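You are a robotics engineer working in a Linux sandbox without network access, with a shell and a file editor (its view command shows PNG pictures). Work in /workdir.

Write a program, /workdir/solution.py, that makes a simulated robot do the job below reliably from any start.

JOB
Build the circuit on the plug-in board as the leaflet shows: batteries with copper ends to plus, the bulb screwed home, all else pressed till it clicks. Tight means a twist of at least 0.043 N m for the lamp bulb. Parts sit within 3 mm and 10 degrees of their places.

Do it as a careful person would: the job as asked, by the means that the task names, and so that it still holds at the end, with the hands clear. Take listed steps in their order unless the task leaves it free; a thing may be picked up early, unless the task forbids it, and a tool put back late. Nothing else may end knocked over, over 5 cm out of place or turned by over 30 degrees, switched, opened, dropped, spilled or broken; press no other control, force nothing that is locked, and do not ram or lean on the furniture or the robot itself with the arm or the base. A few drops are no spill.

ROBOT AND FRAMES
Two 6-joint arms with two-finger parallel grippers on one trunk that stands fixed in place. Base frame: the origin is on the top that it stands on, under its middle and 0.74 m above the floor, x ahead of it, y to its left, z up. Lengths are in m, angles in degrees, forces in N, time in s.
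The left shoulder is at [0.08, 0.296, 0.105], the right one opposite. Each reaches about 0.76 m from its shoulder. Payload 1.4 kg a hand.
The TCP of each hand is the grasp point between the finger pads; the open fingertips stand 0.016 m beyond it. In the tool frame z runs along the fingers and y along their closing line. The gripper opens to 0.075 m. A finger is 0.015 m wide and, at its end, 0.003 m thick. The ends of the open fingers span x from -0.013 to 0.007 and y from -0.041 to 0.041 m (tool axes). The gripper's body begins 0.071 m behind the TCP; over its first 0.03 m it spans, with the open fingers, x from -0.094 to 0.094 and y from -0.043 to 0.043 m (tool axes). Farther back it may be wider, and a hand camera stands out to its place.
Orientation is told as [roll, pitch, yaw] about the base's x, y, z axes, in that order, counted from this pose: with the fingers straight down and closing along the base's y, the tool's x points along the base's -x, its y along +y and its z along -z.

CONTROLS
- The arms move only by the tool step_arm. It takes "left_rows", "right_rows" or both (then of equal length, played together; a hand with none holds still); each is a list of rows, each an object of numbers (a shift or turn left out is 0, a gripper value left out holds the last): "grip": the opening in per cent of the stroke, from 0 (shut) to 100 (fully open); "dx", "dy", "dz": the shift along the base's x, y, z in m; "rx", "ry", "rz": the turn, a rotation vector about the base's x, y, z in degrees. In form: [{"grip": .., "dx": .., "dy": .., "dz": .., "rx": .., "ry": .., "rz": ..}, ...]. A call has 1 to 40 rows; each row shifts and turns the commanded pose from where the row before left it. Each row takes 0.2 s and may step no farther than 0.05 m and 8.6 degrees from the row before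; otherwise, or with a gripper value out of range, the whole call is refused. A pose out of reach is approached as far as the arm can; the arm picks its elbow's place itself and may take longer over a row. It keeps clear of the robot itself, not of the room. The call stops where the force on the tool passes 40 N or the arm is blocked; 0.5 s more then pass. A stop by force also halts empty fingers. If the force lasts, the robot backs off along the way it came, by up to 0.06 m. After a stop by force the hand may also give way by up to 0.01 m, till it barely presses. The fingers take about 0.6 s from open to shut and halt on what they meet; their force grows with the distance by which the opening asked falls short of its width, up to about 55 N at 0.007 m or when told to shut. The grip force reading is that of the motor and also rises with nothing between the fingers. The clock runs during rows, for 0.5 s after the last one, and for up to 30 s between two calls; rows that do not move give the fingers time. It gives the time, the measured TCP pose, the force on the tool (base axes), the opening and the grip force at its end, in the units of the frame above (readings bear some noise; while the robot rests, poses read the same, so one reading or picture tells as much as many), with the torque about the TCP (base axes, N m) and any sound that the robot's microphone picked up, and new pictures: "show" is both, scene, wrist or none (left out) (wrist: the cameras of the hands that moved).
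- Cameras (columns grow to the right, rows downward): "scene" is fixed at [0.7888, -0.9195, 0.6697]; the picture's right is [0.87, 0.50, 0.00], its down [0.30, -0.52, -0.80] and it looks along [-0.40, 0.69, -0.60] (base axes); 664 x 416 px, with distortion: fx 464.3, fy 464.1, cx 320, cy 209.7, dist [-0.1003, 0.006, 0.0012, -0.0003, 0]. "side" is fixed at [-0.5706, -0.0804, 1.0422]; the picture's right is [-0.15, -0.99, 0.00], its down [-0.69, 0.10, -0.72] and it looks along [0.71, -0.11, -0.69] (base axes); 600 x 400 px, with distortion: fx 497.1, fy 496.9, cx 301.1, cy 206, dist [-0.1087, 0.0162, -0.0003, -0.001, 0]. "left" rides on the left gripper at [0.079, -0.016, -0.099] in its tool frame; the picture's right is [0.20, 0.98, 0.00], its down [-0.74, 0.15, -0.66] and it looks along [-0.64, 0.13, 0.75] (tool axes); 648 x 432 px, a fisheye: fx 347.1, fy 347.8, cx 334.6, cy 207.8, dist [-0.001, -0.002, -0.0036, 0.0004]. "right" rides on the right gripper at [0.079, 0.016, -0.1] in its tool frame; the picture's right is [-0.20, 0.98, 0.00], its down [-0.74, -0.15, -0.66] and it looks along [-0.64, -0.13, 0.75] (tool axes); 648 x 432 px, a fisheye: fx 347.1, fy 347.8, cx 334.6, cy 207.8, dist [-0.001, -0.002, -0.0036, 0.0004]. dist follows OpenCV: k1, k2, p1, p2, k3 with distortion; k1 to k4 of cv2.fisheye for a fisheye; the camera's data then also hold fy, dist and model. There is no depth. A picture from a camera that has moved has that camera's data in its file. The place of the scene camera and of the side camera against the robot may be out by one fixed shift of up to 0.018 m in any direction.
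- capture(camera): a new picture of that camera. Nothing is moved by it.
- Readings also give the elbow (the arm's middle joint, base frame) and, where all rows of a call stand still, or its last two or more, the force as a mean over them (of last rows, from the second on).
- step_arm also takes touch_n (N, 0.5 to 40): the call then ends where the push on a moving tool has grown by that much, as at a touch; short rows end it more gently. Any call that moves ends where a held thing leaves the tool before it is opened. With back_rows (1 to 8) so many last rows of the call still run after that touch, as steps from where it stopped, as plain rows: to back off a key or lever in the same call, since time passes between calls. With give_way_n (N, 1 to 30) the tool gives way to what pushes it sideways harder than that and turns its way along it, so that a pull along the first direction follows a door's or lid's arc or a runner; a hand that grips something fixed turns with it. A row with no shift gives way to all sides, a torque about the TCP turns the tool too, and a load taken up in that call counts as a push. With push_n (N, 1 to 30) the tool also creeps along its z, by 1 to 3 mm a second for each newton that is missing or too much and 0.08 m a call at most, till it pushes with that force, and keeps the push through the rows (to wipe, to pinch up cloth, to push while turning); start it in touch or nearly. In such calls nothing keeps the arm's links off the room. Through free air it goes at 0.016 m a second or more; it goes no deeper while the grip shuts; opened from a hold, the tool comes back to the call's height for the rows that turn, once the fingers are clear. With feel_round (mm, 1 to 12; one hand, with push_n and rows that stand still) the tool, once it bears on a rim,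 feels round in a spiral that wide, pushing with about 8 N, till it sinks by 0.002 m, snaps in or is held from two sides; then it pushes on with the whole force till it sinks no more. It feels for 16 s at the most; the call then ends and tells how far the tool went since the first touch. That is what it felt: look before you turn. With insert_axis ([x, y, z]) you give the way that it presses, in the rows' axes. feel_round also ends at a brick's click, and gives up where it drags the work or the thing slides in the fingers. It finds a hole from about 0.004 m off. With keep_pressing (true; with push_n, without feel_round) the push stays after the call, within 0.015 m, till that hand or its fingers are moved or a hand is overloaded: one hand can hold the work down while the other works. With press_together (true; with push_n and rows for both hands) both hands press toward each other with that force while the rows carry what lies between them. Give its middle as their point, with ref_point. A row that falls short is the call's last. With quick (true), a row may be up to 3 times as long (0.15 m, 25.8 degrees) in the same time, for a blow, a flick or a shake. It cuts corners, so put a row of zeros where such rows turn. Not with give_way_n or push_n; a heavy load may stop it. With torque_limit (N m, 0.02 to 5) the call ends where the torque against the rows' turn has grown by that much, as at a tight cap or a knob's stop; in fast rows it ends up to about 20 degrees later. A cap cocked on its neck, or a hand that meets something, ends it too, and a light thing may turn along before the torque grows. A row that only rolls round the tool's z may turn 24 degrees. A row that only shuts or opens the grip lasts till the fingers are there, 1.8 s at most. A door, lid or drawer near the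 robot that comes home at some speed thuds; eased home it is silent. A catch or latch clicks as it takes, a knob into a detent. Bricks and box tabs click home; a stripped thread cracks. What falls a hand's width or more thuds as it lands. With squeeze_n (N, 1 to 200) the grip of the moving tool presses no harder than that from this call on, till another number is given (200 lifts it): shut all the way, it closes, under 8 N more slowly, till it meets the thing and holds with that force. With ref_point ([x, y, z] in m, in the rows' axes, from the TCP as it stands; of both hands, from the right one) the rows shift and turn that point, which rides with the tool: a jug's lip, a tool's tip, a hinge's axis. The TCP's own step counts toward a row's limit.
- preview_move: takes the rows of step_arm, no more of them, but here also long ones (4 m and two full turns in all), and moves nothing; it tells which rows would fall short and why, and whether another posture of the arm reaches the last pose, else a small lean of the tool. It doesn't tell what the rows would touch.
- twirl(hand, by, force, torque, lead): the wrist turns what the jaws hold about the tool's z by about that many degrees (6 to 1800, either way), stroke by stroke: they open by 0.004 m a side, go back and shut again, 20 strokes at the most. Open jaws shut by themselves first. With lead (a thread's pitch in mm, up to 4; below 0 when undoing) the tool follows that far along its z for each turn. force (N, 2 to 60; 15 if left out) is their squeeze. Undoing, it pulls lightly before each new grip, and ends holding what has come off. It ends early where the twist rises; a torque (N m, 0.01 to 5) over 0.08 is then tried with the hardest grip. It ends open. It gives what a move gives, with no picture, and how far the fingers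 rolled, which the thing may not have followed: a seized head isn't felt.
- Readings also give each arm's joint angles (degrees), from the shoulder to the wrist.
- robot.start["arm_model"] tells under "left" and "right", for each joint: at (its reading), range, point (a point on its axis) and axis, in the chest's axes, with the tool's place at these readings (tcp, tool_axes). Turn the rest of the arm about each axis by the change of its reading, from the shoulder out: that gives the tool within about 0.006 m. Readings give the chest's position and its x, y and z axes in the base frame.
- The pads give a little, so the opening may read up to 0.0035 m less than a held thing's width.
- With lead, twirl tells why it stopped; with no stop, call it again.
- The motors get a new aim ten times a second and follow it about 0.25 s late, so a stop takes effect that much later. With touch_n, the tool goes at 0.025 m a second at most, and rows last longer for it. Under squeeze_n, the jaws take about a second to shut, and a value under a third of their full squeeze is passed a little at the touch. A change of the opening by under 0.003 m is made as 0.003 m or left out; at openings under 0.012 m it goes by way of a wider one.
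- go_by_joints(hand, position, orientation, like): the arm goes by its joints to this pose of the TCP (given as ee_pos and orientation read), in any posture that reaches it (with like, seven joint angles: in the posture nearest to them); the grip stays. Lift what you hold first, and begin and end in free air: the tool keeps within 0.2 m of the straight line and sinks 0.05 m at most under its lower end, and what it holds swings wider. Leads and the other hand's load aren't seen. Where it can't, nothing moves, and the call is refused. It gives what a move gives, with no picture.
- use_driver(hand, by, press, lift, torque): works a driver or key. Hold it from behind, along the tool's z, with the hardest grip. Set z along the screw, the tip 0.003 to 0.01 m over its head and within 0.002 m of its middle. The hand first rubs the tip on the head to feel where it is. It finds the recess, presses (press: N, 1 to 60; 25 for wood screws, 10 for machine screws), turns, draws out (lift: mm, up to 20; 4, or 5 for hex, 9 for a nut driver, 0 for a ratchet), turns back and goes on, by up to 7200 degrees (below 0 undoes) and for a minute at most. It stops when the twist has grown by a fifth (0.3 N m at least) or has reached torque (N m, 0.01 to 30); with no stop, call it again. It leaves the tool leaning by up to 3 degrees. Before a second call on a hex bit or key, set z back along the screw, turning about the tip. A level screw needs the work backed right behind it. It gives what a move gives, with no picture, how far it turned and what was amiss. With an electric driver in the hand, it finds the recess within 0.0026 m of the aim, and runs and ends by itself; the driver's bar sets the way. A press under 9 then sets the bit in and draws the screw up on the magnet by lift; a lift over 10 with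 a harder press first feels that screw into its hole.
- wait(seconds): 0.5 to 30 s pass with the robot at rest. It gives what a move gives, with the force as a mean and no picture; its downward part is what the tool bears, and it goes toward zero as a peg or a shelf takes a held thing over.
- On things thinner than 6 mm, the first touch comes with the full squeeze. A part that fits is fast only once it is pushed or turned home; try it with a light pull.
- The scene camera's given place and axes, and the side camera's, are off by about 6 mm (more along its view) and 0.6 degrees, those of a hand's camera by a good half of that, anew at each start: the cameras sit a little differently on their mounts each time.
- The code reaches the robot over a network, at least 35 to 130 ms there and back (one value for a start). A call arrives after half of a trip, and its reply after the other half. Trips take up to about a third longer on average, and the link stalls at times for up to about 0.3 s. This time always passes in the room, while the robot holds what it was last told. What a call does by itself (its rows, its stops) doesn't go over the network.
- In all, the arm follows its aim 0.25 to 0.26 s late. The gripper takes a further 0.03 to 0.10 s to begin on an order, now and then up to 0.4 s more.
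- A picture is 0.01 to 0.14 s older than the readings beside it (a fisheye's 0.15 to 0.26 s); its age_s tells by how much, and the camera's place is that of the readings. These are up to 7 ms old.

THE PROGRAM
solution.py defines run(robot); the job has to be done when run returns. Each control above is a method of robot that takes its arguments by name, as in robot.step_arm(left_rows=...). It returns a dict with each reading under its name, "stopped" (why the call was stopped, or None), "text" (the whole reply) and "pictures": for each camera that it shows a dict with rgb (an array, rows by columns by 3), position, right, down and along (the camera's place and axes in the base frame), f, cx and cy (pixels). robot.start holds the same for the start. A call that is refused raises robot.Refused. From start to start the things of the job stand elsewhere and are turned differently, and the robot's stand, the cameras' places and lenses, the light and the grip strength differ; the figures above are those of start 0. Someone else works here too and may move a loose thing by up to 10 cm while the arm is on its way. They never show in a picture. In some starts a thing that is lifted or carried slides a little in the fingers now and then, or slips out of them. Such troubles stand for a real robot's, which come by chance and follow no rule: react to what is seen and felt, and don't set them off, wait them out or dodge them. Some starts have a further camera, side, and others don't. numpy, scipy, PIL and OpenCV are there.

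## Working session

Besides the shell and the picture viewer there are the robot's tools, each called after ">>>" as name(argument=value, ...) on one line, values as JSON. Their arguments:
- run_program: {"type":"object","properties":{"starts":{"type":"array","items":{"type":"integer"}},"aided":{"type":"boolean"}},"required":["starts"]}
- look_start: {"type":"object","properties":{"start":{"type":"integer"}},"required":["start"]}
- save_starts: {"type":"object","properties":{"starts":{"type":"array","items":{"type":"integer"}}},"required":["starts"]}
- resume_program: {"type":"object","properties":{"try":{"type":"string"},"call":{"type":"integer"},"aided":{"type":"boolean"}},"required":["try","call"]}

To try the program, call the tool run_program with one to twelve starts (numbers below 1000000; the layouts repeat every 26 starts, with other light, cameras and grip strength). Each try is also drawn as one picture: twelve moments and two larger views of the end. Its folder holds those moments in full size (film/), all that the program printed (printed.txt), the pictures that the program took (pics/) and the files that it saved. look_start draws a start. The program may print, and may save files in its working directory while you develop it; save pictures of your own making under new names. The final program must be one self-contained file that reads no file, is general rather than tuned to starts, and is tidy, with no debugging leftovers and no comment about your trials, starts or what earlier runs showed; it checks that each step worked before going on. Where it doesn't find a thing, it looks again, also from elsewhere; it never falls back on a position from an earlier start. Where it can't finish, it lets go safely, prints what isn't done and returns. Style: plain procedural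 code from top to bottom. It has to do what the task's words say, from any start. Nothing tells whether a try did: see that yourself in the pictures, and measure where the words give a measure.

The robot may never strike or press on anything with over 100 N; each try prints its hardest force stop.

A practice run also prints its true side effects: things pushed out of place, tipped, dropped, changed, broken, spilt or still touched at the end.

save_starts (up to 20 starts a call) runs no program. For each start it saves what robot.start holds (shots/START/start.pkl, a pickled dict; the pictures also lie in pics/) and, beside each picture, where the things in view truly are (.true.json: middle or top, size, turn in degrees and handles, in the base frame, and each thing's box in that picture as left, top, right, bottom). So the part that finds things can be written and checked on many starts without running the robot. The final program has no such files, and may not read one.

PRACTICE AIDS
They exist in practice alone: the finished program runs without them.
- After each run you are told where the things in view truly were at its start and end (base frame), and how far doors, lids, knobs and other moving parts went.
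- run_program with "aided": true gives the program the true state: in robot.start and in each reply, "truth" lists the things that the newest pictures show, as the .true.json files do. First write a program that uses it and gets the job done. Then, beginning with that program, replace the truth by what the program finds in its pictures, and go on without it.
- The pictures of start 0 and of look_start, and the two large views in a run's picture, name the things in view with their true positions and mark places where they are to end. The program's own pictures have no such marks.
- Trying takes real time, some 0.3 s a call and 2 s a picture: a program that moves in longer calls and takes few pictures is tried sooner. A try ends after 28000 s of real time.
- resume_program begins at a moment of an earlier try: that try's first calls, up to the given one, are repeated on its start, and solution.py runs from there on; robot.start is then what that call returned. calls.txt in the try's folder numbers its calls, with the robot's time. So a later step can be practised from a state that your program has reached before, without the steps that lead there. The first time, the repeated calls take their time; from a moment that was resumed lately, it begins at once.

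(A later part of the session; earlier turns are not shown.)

```bash
cd /workdir/dev; cat p3_*.py p4_*.py
```

```text
# ---------------------------------------------------------------- seeing

NAMES = list(COLOURS)
SHINY = ("steel", "brass", "gold")
SHADING = 0.4  # weight of brightness against hue
FAINT = 0.11  # colours whose tones differ by less are much alike


def tone(rgb):
    """Colour in coordinates whose differences don't depend on the light's strength or cast."""
    mix = np.array([[SHADING / 3] * 3, [0.5, -0.5, 0], [0.25, 0.25, -0.5]], np.float32)
    return np.log(np.asarray(rgb, np.float32) + 15) @ mix.T


TONES = tone([COLOURS[name] for name in NAMES])


def given_pose(picture):
    u, _, v = np.linalg.svd(np.c_[picture["right"], picture["down"], picture["along"]])
    pose = shift(*picture["position"])
    pose[:3, :3] = u @ v
    return pose


def make_view(picture, pose, hand=()):
    rgb = picture["rgb"].astype(np.float32)
    return SimpleNamespace(rgb=rgb, tone=tone(cv2.GaussianBlur(rgb, (0, 0), 0.7)), pose=pose, hand=list(hand),
                           focal=np.array([picture["f"], picture["fy"]]), size=np.array(rgb.shape[1::-1]),
                           centre=np.array([picture["cx"], picture["cy"]]), dist=np.array(picture["dist"], float),
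                           fisheye=picture["model"] == "fisheye")


def project(view, points):
    """Pixels of points of the base frame; far outside the picture for points that the lens can't see."""
    x, y, z = np.moveaxis(carry(inverse(view.pose), points), -1, 0)
    k, r = view.dist, np.hypot(x, y) + 1e-9
    angle = np.arctan2(r, z)
    if view.fisheye:
        a = angle ** 2
        scale = angle * (1 + a * (k[0] + a * (k[1] + a * (k[2] + a * k[3])))) / r
        u, v = x * scale, y * scale
    else:
        x, y = x / np.maximum(z, 1e-3), y / np.maximum(z, 1e-3)
        a = x * x + y * y
        scale = 1 + a * (k[0] + a * (k[1] + a * k[4]))
        u = x * scale + 2 * k[2] * x * y + k[3] * (a + 2 * x * x)
        v = y * scale + 2 * k[3] * x * y + k[2] * (a + 2 * y * y)
    return np.where((angle < (1.35 if view.fisheye else 0.95))[..., None],
                    np.stack([u, v], -1) * view.focal + view.centre, -1e4)


def sight_lines(view, pixels):
    lens = np.array([[view.focal[0], 0, view.centre[0]], [0, view.focal[1], view.centre[1]], [0, 0, 1]])
    undistort = cv2.fisheye.undistortPoints if view.fisheye else cv2.undistortPoints
    flat = undistort(np.array(pixels, float).reshape(-1, 1, 2), lens, view.dist)[:, 0]
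    lines = np.c_[flat, np.ones(len(flat))]
    return lines / np.linalg.norm(lines, axis=1)[:, None] @ view.pose[:3, :3].T


def on_level(view, pixel, height):
    line = sight_lines(view, pixel)[0]
    return view.pose[:3, 3] + line * (height - view.pose[2, 3]) / min(line[2], -1e-3)


def in_picture(view, pixels, border=0):
    return ((pixels >= border) & (pixels <= view.size - 1 - border)).all(-1)


def sample(image, pixels):
    grid = np.ascontiguousarray(pixels.reshape(len(pixels), -1, 2), np.float32)
    values = cv2.remap(image, grid, None, cv2.INTER_LINEAR, borderMode=cv2.BORDER_REPLICATE)
    return values.reshape(pixels.shape[:-1] + image.shape[2:])


def cast(origin, lines, scene):
    """Distance and colour of the first solid that each line meets; the table where it meets none."""
    distance, colour = np.full(len(lines), 9.0), np.zeros(len(lines), int)
    for pose, shape in scene:
        start, way = carry(inverse(pose), origin), lines @ pose[:3, :3]
        for part in shape:
            to_middle = part.middle - start
            near = np.flatnonzero(to_middle @ to_middle - (way @ to_middle) ** 2 < part.radius ** 2)
            if len(near):
                slope = way[near] @ part.planes[:, :3].T + 1e-12
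                cut = -(part.planes[:, :3] @ start + part.planes[:, 3]) / slope
                enter, leave = np.where(slope < 0, cut, -9).max(1), np.where(slope > 0, cut, 9).min(1)
                hit = (enter < leave) & (enter > 0) & (enter < distance[near])
                distance[near[hit]], colour[near[hit]] = enter[hit], NAMES.index(part.colour)
    return distance, colour


def outline(view, group, others=(), spacing=3.0):
    """Points on the visible borders between the colours of a group of (pose, shape), among other such things."""
    eye = view.pose[:3, 3]
    points, ways, outward, colours, mirrored = [], [], [], [], []
    for pose, shape in group:
        local_eye = carry(inverse(pose), eye)
        for part in shape:
            distance = np.linalg.norm(local_eye - part.middle)
            if part.printed and part.width * view.focal[0] < 1.8 * distance:
                continue
            facing = np.einsum("esk,ek->es", part.sides, local_eye - part.ends[:, 0]) / distance
            rim = (facing[:, 0] > part.gloss) != (facing[:, 1] > part.gloss)
            first, along = part.ends[rim, 0], part.ends[rim, 1] - part.ends[rim, 0]
            length = np.linalg.norm(along, axis=1)
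            steps = length * view.focal[0] / np.linalg.norm(local_eye - first - along / 2, axis=1) / spacing
            total = np.r_[0, np.cumsum(steps)]
            marks = np.arange(0.5, total[-1])
            edge = np.searchsorted(total, marks) - 1
            local = first[edge] + along[edge] * ((marks - total[edge]) / steps[edge])[:, None]
            points.append(carry(pose, local))
            ways.append(along[edge] / length[edge, None] @ pose[:3, :3].T)
            outward.append((local - part.corners.mean(0)) @ pose[:3, :3].T)
            colours.append(np.full(len(edge), NAMES.index(part.colour)))
            mirrored.append(facing[rim].min(1)[edge] > 0)
    points, ways, outward, colours, mirrored = (np.concatenate(a) for a in (points, ways, outward, colours, mirrored))
    pixels = project(view, points)
    normals = (project(view, points + 1e-4 * ways) - pixels)[:, ::-1] * (1, -1)
    normals /= np.linalg.norm(normals, axis=1)[:, None] + 1e-12
    normals *= np.sign(((project(view, points + 0.01 * outward) - pixels) * normals).sum(1))[:, None]
    keep = in_picture(view, pixels, 3)
    points, pixels, normals, colours, mirrored = (a[keep] for a in (points, pixels, normals, colours, mirrored))
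    behind, keep = colours, np.zeros(len(points), bool)
    if len(points):
        probes = pixels[:, None] + normals[:, None] * np.array([-0.4, 1.0, -4, 4, 9])[:, None]
        depth, seen = cast(eye, sight_lines(view, probes), [*group, *others, *view.hand])
        depth, seen = depth.reshape(-1, 5) - np.linalg.norm(points - eye, axis=1)[:, None], seen.reshape(-1, 5)
        behind = np.where(mirrored, seen[:, 4], seen[:, 1])
        keep = (seen[:, 0] == colours) & (depth[:, :2].min(1) > -0.006) & (seen[:, :4] != NAMES.index("hand")).all(1)
        keep &= np.linalg.norm(TONES[colours] - TONES[behind], axis=1) > (0.01 if view.fisheye else FAINT)
    return SimpleNamespace(points=points[keep], pixels=pixels[keep], normals=normals[keep], colours=colours[keep],
                           step=(TONES[colours] - TONES[behind])[keep])


def agreement(border, inner, outer):
    """How well pairs of tones across each border point show the expected step, from 0 to about 1.

    Between colours that are much alike, shading decides the step, so any step will do.
    """
    size = np.linalg.norm(border.step, axis=1)[:, None]
    found = inner - outer
    whole = np.linalg.norm(found, axis=2)
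    along = np.einsum("nkc,nc->nk", found, border.step / size)
    across = np.sqrt(np.maximum(whole ** 2 - along ** 2, 0))
    return np.where(size > FAINT, np.maximum(along - 0.5 * across, 0) / size, whole / 0.18)


def find_edges(view, border, reach):
    """Offset along each normal to the best edge within reach, and that edge's strength."""
    offsets = np.arange(-reach - 1.5, reach + 1.6, 0.5)
    line = border.pixels[:, None] + border.normals[:, None] * offsets[:, None]
    aside = border.normals[:, None, ::-1] * (1, -1)
    tones = sum(sample(view.tone, line + k * aside) for k in (-1, 0, 1)) / 3
    strength = agreement(border, tones[:, :-6], tones[:, 6:])
    best = (strength * np.exp(-0.3 * (offsets[3:-3] / reach) ** 2)).argmax(1)
    rows, offset = np.arange(len(best)), offsets[best + 3]
    window = np.arange(-2, 2.1, 0.5)
    for _ in range(2):
        line = border.pixels[:, None] + border.normals[:, None] * (offset[:, None] + window)[..., None]
        rgb = sum(sample(view.rgb, line + k * aside) for k in (-1, 0, 1))
        way = rgb[:, :3].sum(1) - rgb[:, -3:].sum(1)
        slope = np.maximum(np.einsum("nkc,nc->nk", rgb[:, :-1] - rgb[:, 1:], way), 0) ** 2 + 1e-9
        offset = offset + slope @ (window[1:] - 0.25) / slope.sum(1)
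    return offset, strength[rows, best]


def fit(view, pose, members, doubt, others=(), reaches=(8, 5, 3, 2), expected=None):
    """Fits a rigid group of (offset, shape) to the picture, from a pose with this doubt in its own axes.

    Gives the pose, the share of the outline that was found, the number of outline points and the information matrix.
    """
    expected = pose if expected is None else expected
    result = SimpleNamespace(pose=pose, share=0.0, count=0, information=np.zeros((6, 6)))
    for reach in reaches:
        border = outline(view, [(pose @ offset, shape) for offset, shape in members], others)
        if len(border.points) < 8:
            return result
        offset, strength = find_edges(view, border, reach)
        goal = (border.pixels * border.normals).sum(1) + offset
        local = carry(inverse(pose), border.points)
        trust = np.clip((strength - 0.15) / 0.3, 0, 1)

        def misses(trial):
            return (project(view, carry(trial, local)) * border.normals).sum(1) - goal

        slopes = np.stack([misses(pose @ from_vector(1e-5 * axis)) - misses(pose) for axis in np.eye(6)], 1) / 1e-5
        for width in np.geomspace(reach, max(0.5, reach / 5), 5):
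            miss = misses(pose)
            weight = trust / (1 + (miss / width) ** 2) ** 2 / max(1.0, reach / 3) ** 2
            information = slopes.T @ (slopes * weight[:, None])
            pull = slopes.T @ (weight * miss) + to_vector(inverse(expected) @ pose) / doubt ** 2
            pose = pose @ from_vector(-np.linalg.solve(information + np.diag(doubt ** -2.0), pull))
        found = (trust > 0.3) & (abs(misses(pose)) < 1.2)
        result = SimpleNamespace(pose=pose, share=found.mean(), count=len(found), information=information)
    return result



# ---------------------------------------------------------------- finding things anywhere on the table

CELL = 0.005
TABLE = np.stack(np.meshgrid(np.arange(-0.2, 0.95, CELL), np.arange(-0.95, 0.95, CELL), indexing="ij"), -1)
ON_TABLE = spread(10, 10, 0.3, 0.2, 0.2, 6)


def likeness(tones, colour):
    """How much each tone looks like this colour, from 0 to 1; the hue has to suit better than the saturation."""
    light, *chroma = TONES[NAMES.index(colour)]
    saturation = np.hypot(*chroma)
    a, b = chroma / saturation if saturation > 0.01 else (0, 1)
    tolerance = 0.07 if colour == "black" else 0.035
    misses = [(tones[..., 0] - light) / (0.08 if colour == "white" else 0.16),
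              (tones[..., 1] * a + tones[..., 2] * b - saturation) / (tolerance + 0.3 * saturation),
              (tones[..., 1] * b - tones[..., 2] * a) / (tolerance + (0.35 if colour == "green" else 0.1) * saturation)]
    return np.exp(-0.5 * sum(miss ** 2 for miss in misses)).astype(np.float32)


def scattered(points, count):
    chosen, distance = [], np.linalg.norm(points - points.mean(0), axis=1)
    for _ in range(count):
        chosen.append(points[distance.argmax()])
        distance = np.minimum(distance, np.linalg.norm(points - chosen[-1], axis=1))
    return chosen


def probes(members):
    """Points of the top of a group, and of the table round it, by colour."""
    corners = np.vstack([carry(offset, part.corners) for offset, shape in members for part in shape])
    axes = [np.arange(low - 0.016, high + 0.017, 0.002) for low, high in zip(corners.min(0), corners.max(0))]
    ground = np.stack(np.meshgrid(axes[0], axes[1], [0], indexing="ij"), -1)[:, :, 0]
    distance, seen = cast(np.array([0, 0, 5]), np.reshape(ground - (0, 0, 5), (-1, 3)) / 5, members)
    bare = (seen == 0).reshape(ground.shape[:2])
    heights = (5 - distance).reshape(bare.shape)[tuple(distance_transform_edt(bare, return_indices=True)[1])]
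    points = (ground + np.where(bare & (heights < 0.04), 0, heights)[..., None] * (0, 0, 1)).reshape(-1, 3)
    by_colour = {}
    for index in np.unique(seen):
        inside = cv2.erode(np.uint8(seen == index).reshape(ground.shape[:2]), np.ones((4, 4), np.uint8)).ravel() > 0
        if inside.sum() > 3 and NAMES[index] not in SHINY:
            by_colour[NAMES[index]] = scattered(points[inside], 30)
    return by_colour


def candidates(view, members, count, near=None, within=0.15):
    """The poses on the table at which the picture's colours suit a group best."""
    margin, layers, terms = 64, {}, []
    coarse = np.stack(np.meshgrid(*(np.arange(1.5, side, 4) for side in view.size)), -1)
    hidden = cast(view.pose[:3, 3], sight_lines(view, coarse), view.hand)[1].reshape(coarse.shape[:2])
    hidden = cv2.resize(np.uint8(hidden), tuple(view.size), interpolation=cv2.INTER_NEAREST) > 0
    for colour, points in probes(members).items():
        likely = 1 - likeness(view.tone, members[0][1][0].colour) if colour == "table" else likeness(view.tone, colour)
        likely[hidden] = 0.35
        for x, y, z in points:
            level = round(z / 0.008) * 0.008
            if (colour, level) not in layers:
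                pixels = project(view, np.dstack([TABLE, np.full(TABLE.shape[:2], level)]))
                layer = np.where(in_picture(view, pixels), sample(likely, pixels), 0.35).astype(np.float32)
                layers[colour, level] = np.pad(layer, margin)
            terms.append((layers[colour, level], (x, y, 0)))
    rows, columns = TABLE.shape[:2]
    yaws = np.arange(0, 360, 10)
    score = np.zeros((len(yaws), rows, columns), np.float32)
    for k, yaw in enumerate(yaws):
        cells = np.round(carry(turn("z", yaw), [point for _, point in terms]) / CELL).astype(int) + margin
        for (layer, _), (i, j, _) in zip(terms, cells):
            score[k] += layer[i:i + rows, j:j + columns]
    if near is not None:
        score *= np.linalg.norm(TABLE - near[:2], axis=2) < within
    poses = []
    for _ in range(count):
        k, i, j = np.unravel_index(score.argmax(), score.shape)
        poses.append(shift(*TABLE[i, j]) @ turn("z", yaws[k]))
        score[np.arange(k - 2, k + 3) % len(yaws), max(i - 4, 0):i + 5, max(j - 4, 0):j + 5] = 0
    return poses


def aligned(view, pose, members, others=(), span=30):
    """The pose, moved across the line of sight to where the outline suits the picture best."""
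    border = outline(view, [(pose @ offset, shape) for offset, shape in members], others, spacing=4)
    if len(border.points) < 8:
        return pose
    steps = np.linspace(-span, span, 2 * min(span, 20) + 1)
    moves = np.stack(np.meshgrid(steps, steps), -1).reshape(-1, 2)
    pixels, across = border.pixels[:, None] + moves, 2.5 * border.normals[:, None]
    score = np.minimum(agreement(border, sample(view.tone, pixels - across), sample(view.tone, pixels + across)), 0.7)
    middle, eye = border.points.mean(0), view.pose[:3, 3]
    line = sight_lines(view, project(view, middle) + moves[score.mean(0).argmax()])[0]
    return shift(*(eye + line * np.linalg.norm(middle - eye) - middle)) @ pose


def colour_match(view, pose, members, others=()):
    """The mean share, over a group's main colours, of pixels that show the colour expected there."""
    group = [(pose @ offset, shape) for offset, shape in members]
    corners = project(view, np.vstack([carry(at, part.corners) for at, shape in group for part in shape]))
    low, high = np.maximum(corners.min(0), 0), np.minimum(corners.max(0), view.size - 1)
    if (high <= low).any():
        return 0.0
    pixels = np.stack(np.meshgrid(*np.linspace(low, high, 50).T), -1).reshape(-1, 2)
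    lines = sight_lines(view, pixels)
    distance, seen = cast(view.pose[:3, 3], lines, group)
    seen[cast(view.pose[:3, 3], lines, [*others, *view.hand])[0] < distance] = 0
    tones = sample(view.tone, pixels)
    shares = [(likeness(tones[seen == index], NAMES[index]) > 0.1).mean() for index in np.unique(seen)
              if index and NAMES[index] not in SHINY and (seen == index).sum() > 60]
    return np.mean(shares) if shares else 0.0
```

```bash
cd /workdir/dev; cat p5_*.py
```

```text
# ---------------------------------------------------------------- what is known of the robot and the table

# Doubts about an arm: joint offsets (deg), lean of its foot (rad), camera mount (m, rad), sag (deg per m of lever).
ARM_DOUBT = np.r_[1, 2, 2, 2, 3, 3, 0.02, 0.02, spread(3, 3, 3, 0.4, 0.4, 0.4), 2, 2, 4, 4]
MAST = [rod(110, 0, 110, "hand"), rod(60, 0, 900, "hand")]
OTHER_ARM = [box(100, 110, -110, 310, "hand")], [box(350, 100, -40, 110, "hand", x=125)], [box(200, 140, -250, 20, "hand")]


def new_thing(job, kind, pose, base=None):
    """A thing whose pose is counted from its base, which is another thing, an arm's tool or None for the table."""
    job.things.append(SimpleNamespace(kind=kind, pose=pose, base=base, sure=False, home=False, failed=[]))
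    return job.things[-1]


def forget(job, thing):
    job.things = [other for other in job.things if other is not thing]


def lose(job, part, reason):
    """Notes that a part has to be looked for, and gives the trouble to raise."""
    job.lost.append((part.kind, place(part)[:3, 3]))
    forget(job, part)
    return Trouble(f"the {part.kind} {reason}")


def place(thing):
    return thing.pose if thing.base is None else place(thing.base) @ thing.pose


def put(thing, pose, base):
    thing.pose, thing.base = pose if base is None else inverse(place(base)) @ pose, base


def family(job, thing):
    return [thing] + [member for child in job.things if child.base is thing for member in family(job, child)]


def group(job, thing):
    """A thing and all that it carries, as (offset, shape)."""
    return [(inverse(place(thing)) @ place(member), SHAPES[member.kind]) for member in family(job, thing)]


def scene(job, without=()):
    return [(place(thing), SHAPES[thing.kind]) for thing in job.things if not any(thing is other for other in without)]


def held(job, arm):
    return [thing for thing in job.things if thing.base is arm]


def read_tool(reading, hand):
    pose = shift(*reading[hand + "_ee_pos"])
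    pose[:3, :3] = Rotation.from_euler("xyz", reading[hand + "_orientation"], degrees=True).as_matrix()
    return pose @ FINGERS_DOWN


def foot_lean(hand, errors):
    return shift(*arm_foot(hand)) @ from_vector([0, 0, 0, errors[6], errors[7], 0]) @ shift(*-arm_foot(hand))


def joint_errors(hand, q, errors):
    """By how much the joints truly stand off their readings."""
    *joints, tool = arm_frames(hand, q)
    weight = carry(tool, (-0.03, 0, -0.1))
    axes = [joint[:3, 1] for joint in joints[:3]] + [joints[3][:3, 2] * SIDE[hand]]
    levers = [axis[1] * (weight - joint[:3, 3])[0] - axis[0] * (weight - joint[:3, 3])[1]
              for axis, joint in zip(axes, joints)]
    return errors[:6] + np.r_[0, errors[14:] * levers, 0]


def true_tool(hand, q, errors):
    return foot_lean(hand, errors) @ tool_pose(hand, q + joint_errors(hand, q, errors))


def posture(arm, pose, margin=3.0):
    """The joint readings at which the tool truly has this pose; None if it is out of reach."""
    q = joint_angles(arm.hand, inverse(foot_lean(arm.hand, arm.errors)) @ pose)
    if q is None:
        return None
    q = q - joint_errors(arm.hand, q - arm.errors[:6], arm.errors)
    return q if (q > JOINT_LOW + margin).all() and (q < JOINT_HIGH - margin).all() and q[2] > 26 + margin else None


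def take_reading(job, reading):
    for arm in job.arms.values():
        arm.read = read_tool(reading, arm.hand)
        arm.q = joint_angles(arm.hand, arm.read)
        if arm.q is None:
            arm.q = np.delete(reading[arm.hand + "_joint angles"], 2)
        arm.pose, arm.gap = true_tool(arm.hand, arm.q, arm.errors), reading[arm.hand + "_finger_gap"]
    job.reading = reading
    return reading


def new_job(robot):
    job = SimpleNamespace(robot=robot, things=[], lost=[], arms={}, landmarks=0, sounds="",
                          cameras={name: given_pose(picture) for name, picture in robot.start["pictures"].items()
                                   if name not in SIDE})
    for hand in SIDE:
        mount = inverse(read_tool(robot.start, hand)) @ given_pose(robot.start["pictures"][hand])
        job.arms[hand] = SimpleNamespace(hand=hand, base=None, errors=np.zeros(len(ARM_DOUBT)), mount=mount,
                                         sightings=[])
    take_reading(job, robot.start)
    for arm in job.arms.values():
        arm.aim = arm.q
    return job


# ---------------------------------------------------------------- keeping clear

def line_of(start, end, count, radius):
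    return np.c_[np.linspace(start, end, count), np.full(count, radius)]


# Balls (x, y, z, radius) that cover one finger, and the rest of the hand, in the tool's frame.
FINGER_BALLS = np.vstack([line_of((5, 1, 14.5), (5, 3, -10), 8, 1.5), line_of((-3, 1, 14.5), (-19, 3, -10), 8, 1.5),
                          line_of((0, 2, 4), (-6, 4, -10), 4, 2.5), line_of((3, 5, -15), (0, 17, -51), 7, 5),
                          line_of((-19, 5, -15), (-41, 17, -51), 7, 5), line_of((-4, 15, -64), (-84, 15, -64), 6, 13)]) / 1000
FINGERTIPS = np.flatnonzero(np.tile(FINGER_BALLS[:, 2], 2) > 0)
HAND_BALLS = np.vstack([line_of((-44, -45, -92), (-44, 45, -92), 4, 26), line_of((-44, 0, -112), (-44, 0, -166), 3, 42),
                        line_of((0, 0, -115), (70, 0, -105), 5, 12), line_of((80, -14, -103), (80, 14, -103), 2, 14)]) / 1000


def balls(arm, q, gap, load=()):
    """Centres and radii of balls that cover the hand, its load of (offset, shape) and the forearm."""
    _, elbow, forearm, wrist, tool = (foot_lean(arm.hand, arm.errors) @ frame
                                      for frame in arm_frames(arm.hand, q + arm.errors[:6]))
    finger = FINGER_BALLS + (0, gap / 2, 0, 0)
    hand = np.vstack([finger, finger * (1, -1, 1, 1), HAND_BALLS] +
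                     [np.c_[carry(offset, part.corners[::4]), np.zeros(len(part.corners[::4]))]
                      for offset, shape in load for part in shape])
    hand[:, :3] = carry(tool, hand[:, :3])
    return hand, np.vstack([line_of(elbow[:3, 3], forearm[:3, 3], 5, 0.06), [*wrist[:3, 3], 0.055]]), elbow[:3, 3]


def obstacles(job, arm, without=()):
    """The faces of all that this arm must not touch, and the index of the first face of each solid."""
    other = job.arms["left" if arm.hand == "right" else "right"]
    solids = scene(job, [*without, *held(job, arm)]) + [(np.eye(4), MAST)]
    shoulder, elbow, *_ = arm_frames(other.hand, other.q)
    solids += zip((shoulder, elbow, other.pose), OTHER_ARM)
    planes = [part.planes @ inverse(pose) for pose, shape in solids for part in shape if not part.printed]
    return np.vstack(planes), np.cumsum([0] + [len(faces) for faces in planes[:-1]])


def distances(walls, points):
    planes, firsts = walls
    return np.minimum(np.maximum.reduceat(points @ planes[:, :3].T + planes[:, 3], firsts, axis=1).min(1), points[:, 2])


def clearance(walls, arm, q, gap, load=(), grace=0.0):
    """The room between the arm and all else; the fingertips count as so much smaller as the grace."""
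    hand, forearm, elbow = balls(arm, q, gap, load)
    hand[FINGERTIPS, 3] -= grace
    both, foot = np.vstack([hand, forearm]), arm_foot(arm.hand)
    own = np.vstack([np.linspace(foot * (1, 1, 0), foot, 4), np.linspace(foot, elbow, 8)])
    return min((distances(walls, both[:, :3]) - both[:, 3]).min(),
               (np.linalg.norm(hand[:, None, :3] - own, axis=2).min(1) - hand[:, 3]).min() - 0.035)


def route(job, arm, goal):
    """Postures by which the arm gets to the goal without coming closer to anything than it has to."""
    walls, load = obstacles(job, arm), [(thing.pose, SHAPES[thing.kind]) for thing in held(job, arm)]
    ends = [(q, clearance(walls, arm, q, arm.gap, load)) for q in (arm.q, goal)]

    def free(a, b, berth):
        steps = np.linspace(a, b, int(abs(b - a).max() / 2.5) + 3)[1:-1]
        for q in steps[np.argsort(abs(np.linspace(-1, 1, len(steps))))]:
            wanted = min(berth, *(room - 0.002 + 0.0006 * abs(q - end).max() for end, room in ends))
            if clearance(walls, arm, q, arm.gap, load) < wanted:
                return False
        return True

    def raised(q, lift, fold):
        return np.clip(q - np.array([0, lift + fold, -1.3 * fold, 0.3 * fold, 0, 0]), JOINT_LOW + 4, JOINT_HIGH - 4)

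    choices = [[]]
    for lift, fold in ((5, 0), (10, 0), (5, 10), (18, 0), (10, 20), (30, 0), (20, 35), (45, 10)):
        choices += [[raised((arm.q + goal) / 2, lift, fold)], [raised(arm.q, lift, fold), raised(goal, lift, fold)]]
    high = [np.r_[q[0], -25, 115, 60, 90, q[5]] for q in (arm.q, goal)]
    choices += [high, [raised(arm.q, 15, 5), *high, raised(goal, 15, 5)]]
    random = np.random.default_rng(0)
    for berth in (0.025, 0.014, 0.006):
        for path in ([arm.q, *vias, goal] for vias in choices):
            if all(free(a, b, berth) for a, b in zip(path, path[1:])):
                return path[1:]
        trees = [[arm.q]], [[goal]]
        for _ in range(0 if berth > 0.02 else 250):
            q = arm.q + random.random() * (goal - arm.q) + random.normal((0, -5, 0, 0, 0, 0), (6, 15, 15, 15, 15, 30))
            q = np.clip(q, np.maximum(JOINT_LOW + 4, (-180, -45, 30, -90, 0, -180)), JOINT_HIGH - 4)
            for tree in trees:
                path = min(tree, key=lambda path: abs(path[-1] - q).max())
                tree += [path + [q]] if free(path[-1], q, berth) else []
            if trees[0][-1][-1] is trees[1][-1][-1]:
                return trees[0][-1][1:] + trees[1][-1][-2::-1]
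    return None


# ---------------------------------------------------------------- moving

def rows_between(poses):
    steps = [difference(a, b) for a, b in zip(poses, poses[1:])]
    return [dict(zip(("dx", "dy", "dz", "rx", "ry", "rz"), map(float, np.r_[step[:3], np.degrees(step[3:])])))
            for step in steps]


def play(job, arm, rows, **options):
    """Runs rows, notes what is heard, and tells whether they ran to their end."""
    for first in range(0, len(rows), 40):
        reading = take_reading(job, job.robot.step_arm(**{arm.hand + "_rows": rows[first:first + 40]}, **options))
        job.sounds += str(reading.get("heard") or "")
        if reading["stopped"]:
            arm.aim = arm.q
        for part in held(job, arm):
            if arm.gap < 0.006:
                raise lose(job, part, "slipped out")
        if reading["stopped"]:
            return False
    return True


def move(job, arm, *postures, pace=0.012, touching=False, **options):
    """Moves straight in the joints through these postures, by so many m a row; tells whether nothing stopped it.

    The rows start from the arm's aim: where it is when free, which makes up for its lag, or where it would be
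    if it weren't touching something.
    """
    poses, start = [tool_pose(arm.hand, arm.aim)], arm.aim
    for goal in postures:
        if goal is None:
            raise Trouble("a place is out of reach")
        for count in range(1, 200):
            leg = [tool_pose(arm.hand, q) for q in np.linspace(start, goal, count + 1)]
            if (np.max([apart(a, b) for a, b in zip(leg, leg[1:])], axis=0) < (pace, 8)).all():
                break
        poses, start = poses + leg[1:], goal
    arrived = play(job, arm, rows_between(poses) + [{}], **options)
    arm.aim = start if arrived and touching else arm.q
    return arrived


def travel(job, arm, goal):
    """Takes the arm to a posture by a free way."""
    path = None if goal is None else route(job, arm, goal)
    if path is None:
        raise Trouble("there is no free way")
    if not move(job, arm, *path, pace=0.04):
        raise Trouble("the arm was stopped on its way")


def slide(job, arm, pose, **options):
    return move(job, arm, posture(arm, pose, -5.0), **options)


def open_to(job, arm, gap):
    play(job, arm, [{"grip": float(np.clip(100 * gap / STROKE, 0, 100))}])


def raised_posture(arm):
    """The arm drawn up over its foot, where it hides nothing and is in nobody's way."""
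    return np.r_[arm.q[0], -15, 45, 80, 90, 0]


def bearing_of(arm, point):
    way = point[:2] - arm_foot(arm.hand)[:2]
    return np.degrees(np.arctan2(way[1], way[0]))
```

```bash
cd /workdir/dev; cat p6_*.py
```

```text
# ---------------------------------------------------------------- looking and calibrating

ROUGH, FAIR, CLOSE = spread(15, 15, 15, 4, 4, 6), spread(8, 8, 4, 1, 1, 4), spread(3, 3, 2, 0.5, 0.5, 2)
BACKLASH = spread(0.7, 0.7, 0.7, 0.2, 0.2, 0.2)


def camera_mount(arm, errors):
    return arm.mount @ from_vector(errors[8:14])


def look(job, arm):
    picture = job.robot.capture(camera=arm.hand)["pictures"][arm.hand]
    return make_view(picture, arm.pose @ camera_mount(arm, arm.errors), hand_shapes(arm.pose, arm.gap))


def fixed_views(job):
    for name, pose in job.cameras.items():
        yield make_view(job.robot.capture(camera=name)["pictures"][name], pose)


def weights(information, floor):
    return np.linalg.cholesky(np.linalg.inv(4 * np.linalg.inv(information + 1e-2 * np.eye(6)) + np.diag(floor ** 2))).T


def level(pose):
    return shift(pose[0, 3], pose[1, 3]) @ turn("z", heading(pose))


def calibrate(job, arm):
    """Finds the errors of the arm with which all sightings of a landmark agree and lie flat on the table."""
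    marks = {mark: level(true_tool(arm.hand, q, arm.errors) @ camera_mount(arm, arm.errors) @ seen)
             for mark, q, seen, _ in arm.sightings}
    size = len(ARM_DOUBT)

    def misses(unknowns):
        errors, moves = unknowns[:size] * ARM_DOUBT, dict(zip(marks, unknowns[size:].reshape(-1, 3)))
        mount = camera_mount(arm, errors)
        out = [unknowns[:size]]
        for mark, q, seen, weight in arm.sightings:
            landmark = marks[mark] @ shift(*moves[mark][:2] / 100) @ turn("z", moves[mark][2])
            out.append(weight @ to_vector(inverse(landmark) @ true_tool(arm.hand, q, errors) @ mount @ seen))
        return np.concatenate(out)

    start = np.r_[arm.errors / ARM_DOUBT, np.zeros(3 * len(marks))]
    arm.errors = least_squares(misses, start, loss="soft_l1", f_scale=2, max_nfev=12, ftol=1e-4).x[:size] * ARM_DOUBT
    take_reading(job, job.reading)


def learn(job, arm, view, thing, found):
    """Adds a sighting of a thing that stands on the table to the arm's calibration."""
    seen = inverse(view.pose) @ found.pose
    arm.sightings.append((thing.mark, arm.q, seen, weights(found.information, BACKLASH)))
    calibrate(job, arm)
    view.pose, view.hand = arm.pose @ camera_mount(arm, arm.errors), hand_shapes(arm.pose, arm.gap)
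    thing.pose = view.pose @ seen


def merit(found):
    return found.share * found.colour * np.sqrt(found.count)


def credible(found):
    return found is not None and found.count > 45 and found.share > 0.45 and found.colour > 0.45


def refit(view, pose, members, doubt, others=(), span=0):
    """Fits a group that is expected within so many pixels of a pose, and judges its colours too."""
    start = aligned(view, pose, members, others, span) if span else pose
    reaches = (16, 10, 6, 4, 3, 2) if doubt is ROUGH else (7, 5, 3, 2, 2) if view.fisheye else (4, 3, 2)
    found = fit(view, start, members, doubt, others, reaches)
    found.colour = colour_match(view, found.pose, members, others)
    return found


def detect(view, members, doubt, others=(), near=None, within=0.15, hints=()):
    """The best pose on the table for a group in this picture; None if it isn't there."""
    poses = candidates(view, members, 4, near, within)
    poses += [poses[0] @ turn("z", 180)] + [aligned(view, hint, members, others, 70) for hint in hints]
    found = max((refit(view, pose, members, doubt, others) for pose in poses), key=merit)
    return found if credible(found) else None


def stocked(kind):
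    return [(np.eye(4), SHAPES[kind])] + [(shift(x / 1000, y / 1000, z / 1000), SHAPES[part])
                                          for part, x, y, z in SEATS[kind]]


def new_landmark(job, thing):
    """From here on, sightings of this thing aren't compared with the earlier ones."""
    job.landmarks += 1
    thing.mark = job.landmarks


def vantages(job, arm, point, distances=(0.2, 0.25, 0.32)):
    """Free postures over all low things from which the hand's camera looks at a point, the best first."""
    walls, out = obstacles(job, arm), []
    for distance, tilt, side in product(distances, (0, 12, 25, 40), range(-80, 81, 20)):
        tool = shift(*point) @ turn("z", bearing_of(arm, point) + side) @ turn("y", -tilt) @ FINGERS_DOWN
        tool = tool @ shift(*-(arm.mount[:3, 3] + distance * np.array([-0.42, 0, 0.91])))
        q = posture(arm, tool, 5.0)
        if q is not None and tool[2, 3] > 0.12 and clearance(walls, arm, q, arm.gap) > 0.02:
            out.append((tilt + abs(side) / 2 + 300 * abs(distance - distances[0]), q))
    return [q for _, q in sorted(out, key=lambda pair: pair[0])]


def views_from(job, arm, postures):
    for q in postures:
        try:
            travel(job, arm, q)
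        except Trouble:
            continue
        yield look(job, arm)


def lookouts(arm):
    """Postures close to the arm's foot, from where it points now toward the other arm."""
    poses = [shift(*arm_foot(arm.hand)[:2], 0.15) @ turn("z", -SIDE[arm.hand] * inward) @ shift(0.18) @ turn("y", -8)
             for inward in np.arange(arm.q[0], 60, 30)]
    return [posture(arm, pose @ FINGERS_DOWN) for pose in poses]


def assume_leaflet(job, board):
    """Keeps the arm out of all the room behind the board till the leaflet has been seen."""
    job.things = [thing for thing in job.things if thing.kind != "leaflet"]
    for x in (-0.06, 0.06):
        new_thing(job, "leaflet", level(board) @ shift(x, 0.21))


def find_board(job, views):
    """Finds the board with the camera of the nearer hand, and gives that arm."""
    guesses = [found.pose for view in views if (found := detect(view, stocked("board"), ON_TABLE))][:1]
    middle = guesses[0][:3, 3] if guesses else np.array([0.3, -0.01, 0])
    for arm in sorted(job.arms.values(), key=lambda arm: np.linalg.norm(middle - arm_foot(arm.hand))):
        postures = lookouts(arm)
        hints = [guess @ turn("z", yaw + off) for guess in guesses for yaw in (0, 180) for off in (-5, 0, 5)]
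        if guesses:
            assume_leaflet(job, max(hints[1::3], key=lambda hint: hint[:3, 1] @ (middle - arm_foot(arm.hand))))
            postures = vantages(job, arm, middle, (0.27, 0.22, 0.32))[:3] + postures
        for view in views_from(job, arm, postures):
            found = detect(view, stocked("board"), ROUGH, hints=hints)
            if found and found.count > 400:
                job.board = new_thing(job, "board", found.pose)
                new_landmark(job, job.board)
                learn(job, arm, view, job.board, found)
                assume_leaflet(job, job.board.pose)
                return arm
        travel(job, arm, raised_posture(arm))
    raise Trouble("the board can't be found")


def study_board(job, arm):
    """Calibrates the arm with pictures of the board from postures as different as can be; gives these pictures."""
    board, views, chosen = job.board, [], [arm.q]
    choices = np.array([q for x in (-0.07, 0.07) for y in (-0.04, 0.03)
                        for q in vantages(job, arm, carry(board.pose, (x, y, 0.02)), (0.22, 0.3))])
    for _ in range(12):
        novelty = np.linalg.norm((choices[:, None] - np.array(chosen)) * (2, 1, 1, 1, 1, 0.6), axis=2).min(1)
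        chosen.append(choices[novelty.argmax()])
    for view in views_from(job, arm, chosen[1:]):
        found = refit(view, board.pose, group(job, board), ROUGH, span=60)
        if credible(found):
            learn(job, arm, view, board, found)
            views.append((view, inverse(board.pose) @ view.pose))
        if len(views) >= 7:
            break
    for view, from_board in views:
        view.hand = [(board.pose @ from_board @ inverse(view.pose) @ pose, shape) for pose, shape in view.hand]
        view.pose = board.pose @ from_board
    return [view for view, _ in views]


def tie_cameras(job, views):
    """Shifts the fixed cameras so that they see the board where the hand's camera does."""
    for name, view in zip(job.cameras, views):
        found = detect(view, stocked("board"), ON_TABLE, near=job.board.pose[:3, 3], within=0.08)
        if found:
            seen = min((level(found.pose) @ turn("z", yaw) for yaw in (0, 180)), key=lambda pose: apart(pose, job.board.pose)[1])
            job.cameras[name] = view.pose = level(job.board.pose) @ inverse(seen) @ view.pose


def find_leaflet(job, views):
    behind, best = level(job.board.pose) @ shift(y=0.26), []
    for view in views:
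        found = detect(view, stocked("leaflet"), FAIR if view.fisheye else ON_TABLE, near=behind[:3, 3], within=0.22)
        if found and apart(found.pose, behind)[1] < 45:
            best.append(found)
    if best:
        job.things = [thing for thing in job.things if thing.kind != "leaflet"]
        new_thing(job, "leaflet", level(max(best, key=merit).pose))


def search_views(job, arm, near=None):
    """Ever more pictures: of a given place, from the fixed cameras, and of all the table within reach."""
    if near is not None:
        yield from views_from(job, arm, vantages(job, arm, near, (0.3, 0.25, 0.2))[:1])
    travel(job, arm, raised_posture(arm))
    yield from fixed_views(job)
    foot, ahead = arm_foot(arm.hand) * (1, 1, 0), bearing_of(arm, job.board.pose[:3, 3])
    points = [foot + carry(turn("z", ahead + side), (radius, 0, 0.02))
              for radius in (0.25, 0.42, 0.6) for side in range(-75, 76, 25)]
    points.sort(key=lambda point: np.linalg.norm(point - (job.board.pose[:3, 3] if near is None else near)))
    for point in points:
        yield from views_from(job, arm, vantages(job, arm, point, (0.3, 0.25, 0.2))[:1])


def find_holders(job, arm, views):
    missing = [kind for kind in SEATS if SEATS[kind]]
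    for view in chain(views, search_views(job, arm)):
        for kind in list(missing):
            found = detect(view, stocked(kind), FAIR if view.fisheye else ON_TABLE)
            if found and found.share > 0.55 and found.colour > 0.55:
                holder = new_thing(job, kind, level(found.pose))
                new_landmark(job, holder)
                for (offset, _), (part, *_) in zip(stocked(kind)[1:], SEATS[kind]):
                    new_thing(job, part, offset, holder)
                missing.remove(kind)
        if not missing:
            return


def survey(job):
    """Finds everything and calibrates the arm that is to work; gives that arm."""
    for arm in job.arms.values():
        move(job, arm, raised_posture(arm), pace=0.04)
    views = list(fixed_views(job))
    arm = find_board(job, views)
    close_views = study_board(job, arm)
    tie_cameras(job, views)
    find_leaflet(job, views + close_views)
    find_holders(job, arm, views + close_views)
    return arm


# ---------------------------------------------------------------- keeping track of things

KEY_COLOURS = {"battery": ["teal"], "switch": ["red"], "lamp": ["yellow"], "motor": ["blue"], "buzzer": ["green"],
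               "link": ["black"], "bulb": ["glass", "steel"], "propeller": ["orange"]}


def root(thing):
    return thing if thing.base is None else root(thing.base)


def plain(found):
    return credible(found) and found.share > 0.65


def follow(job, view, thing):
    """Corrects the pose of the board or a holder from a picture; gives the fit, or None if the thing isn't seen."""
    members, others = group(job, thing), scene(job, family(job, thing))
    found = refit(view, thing.pose, members, CLOSE, others)
    if not plain(found):
        found = max(found, refit(view, thing.pose, members, FAIR, others, span=40), key=merit)
    if not plain(found):
        moved = detect(view, members, FAIR, others, near=thing.pose[:3, 3])
        if moved and merit(moved) > 1.15 * merit(found) and apart(moved.pose, thing.pose)[1] < 80:
            found = moved
    if not credible(found):
        return None
    thing.pose = found.pose
    return found


def refit_part(job, view, part, frame, doubt, span=0):
    """Fits a part with a doubt that is told in the axes of another frame."""
    offset = inverse(frame) @ place(part)
    found = refit(view, frame, [(offset, SHAPES[part.kind])], doubt, scene(job, [part]), span)
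    found.pose = found.pose @ offset
    return found


def inspect(job, arm, thing):
    """Makes sure of where the board or a holder stands, from close by."""
    for view in chain(views_from(job, arm, vantages(job, arm, thing.pose[:3, 3])[:1]),
                      search_views(job, arm, thing.pose[:3, 3])):
        if not view.fisheye:
            found = detect(view, group(job, thing), ON_TABLE, near=thing.pose[:3, 3], within=0.2)
            postures = vantages(job, arm, found.pose[:3, 3])[:1] if found else []
            thing.pose = level(found.pose) if found else thing.pose
            view = next(views_from(job, arm, postures), None)
        if view and (found := follow(job, view, thing)):
            new_landmark(job, thing)
            learn(job, arm, view, thing, found)
            thing.sure = True
            for other in job.things:
                if other.kind in SEATS and other is not thing and in_picture(view, project(view, other.pose[:3, 3]), 40):
                    found = refit(view, other.pose, group(job, other), FAIR, scene(job, family(job, other)), span=20)
                    other.pose = found.pose if plain(found) else other.pose
            return
    raise Trouble(f"the {thing.kind} can't be found")
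```

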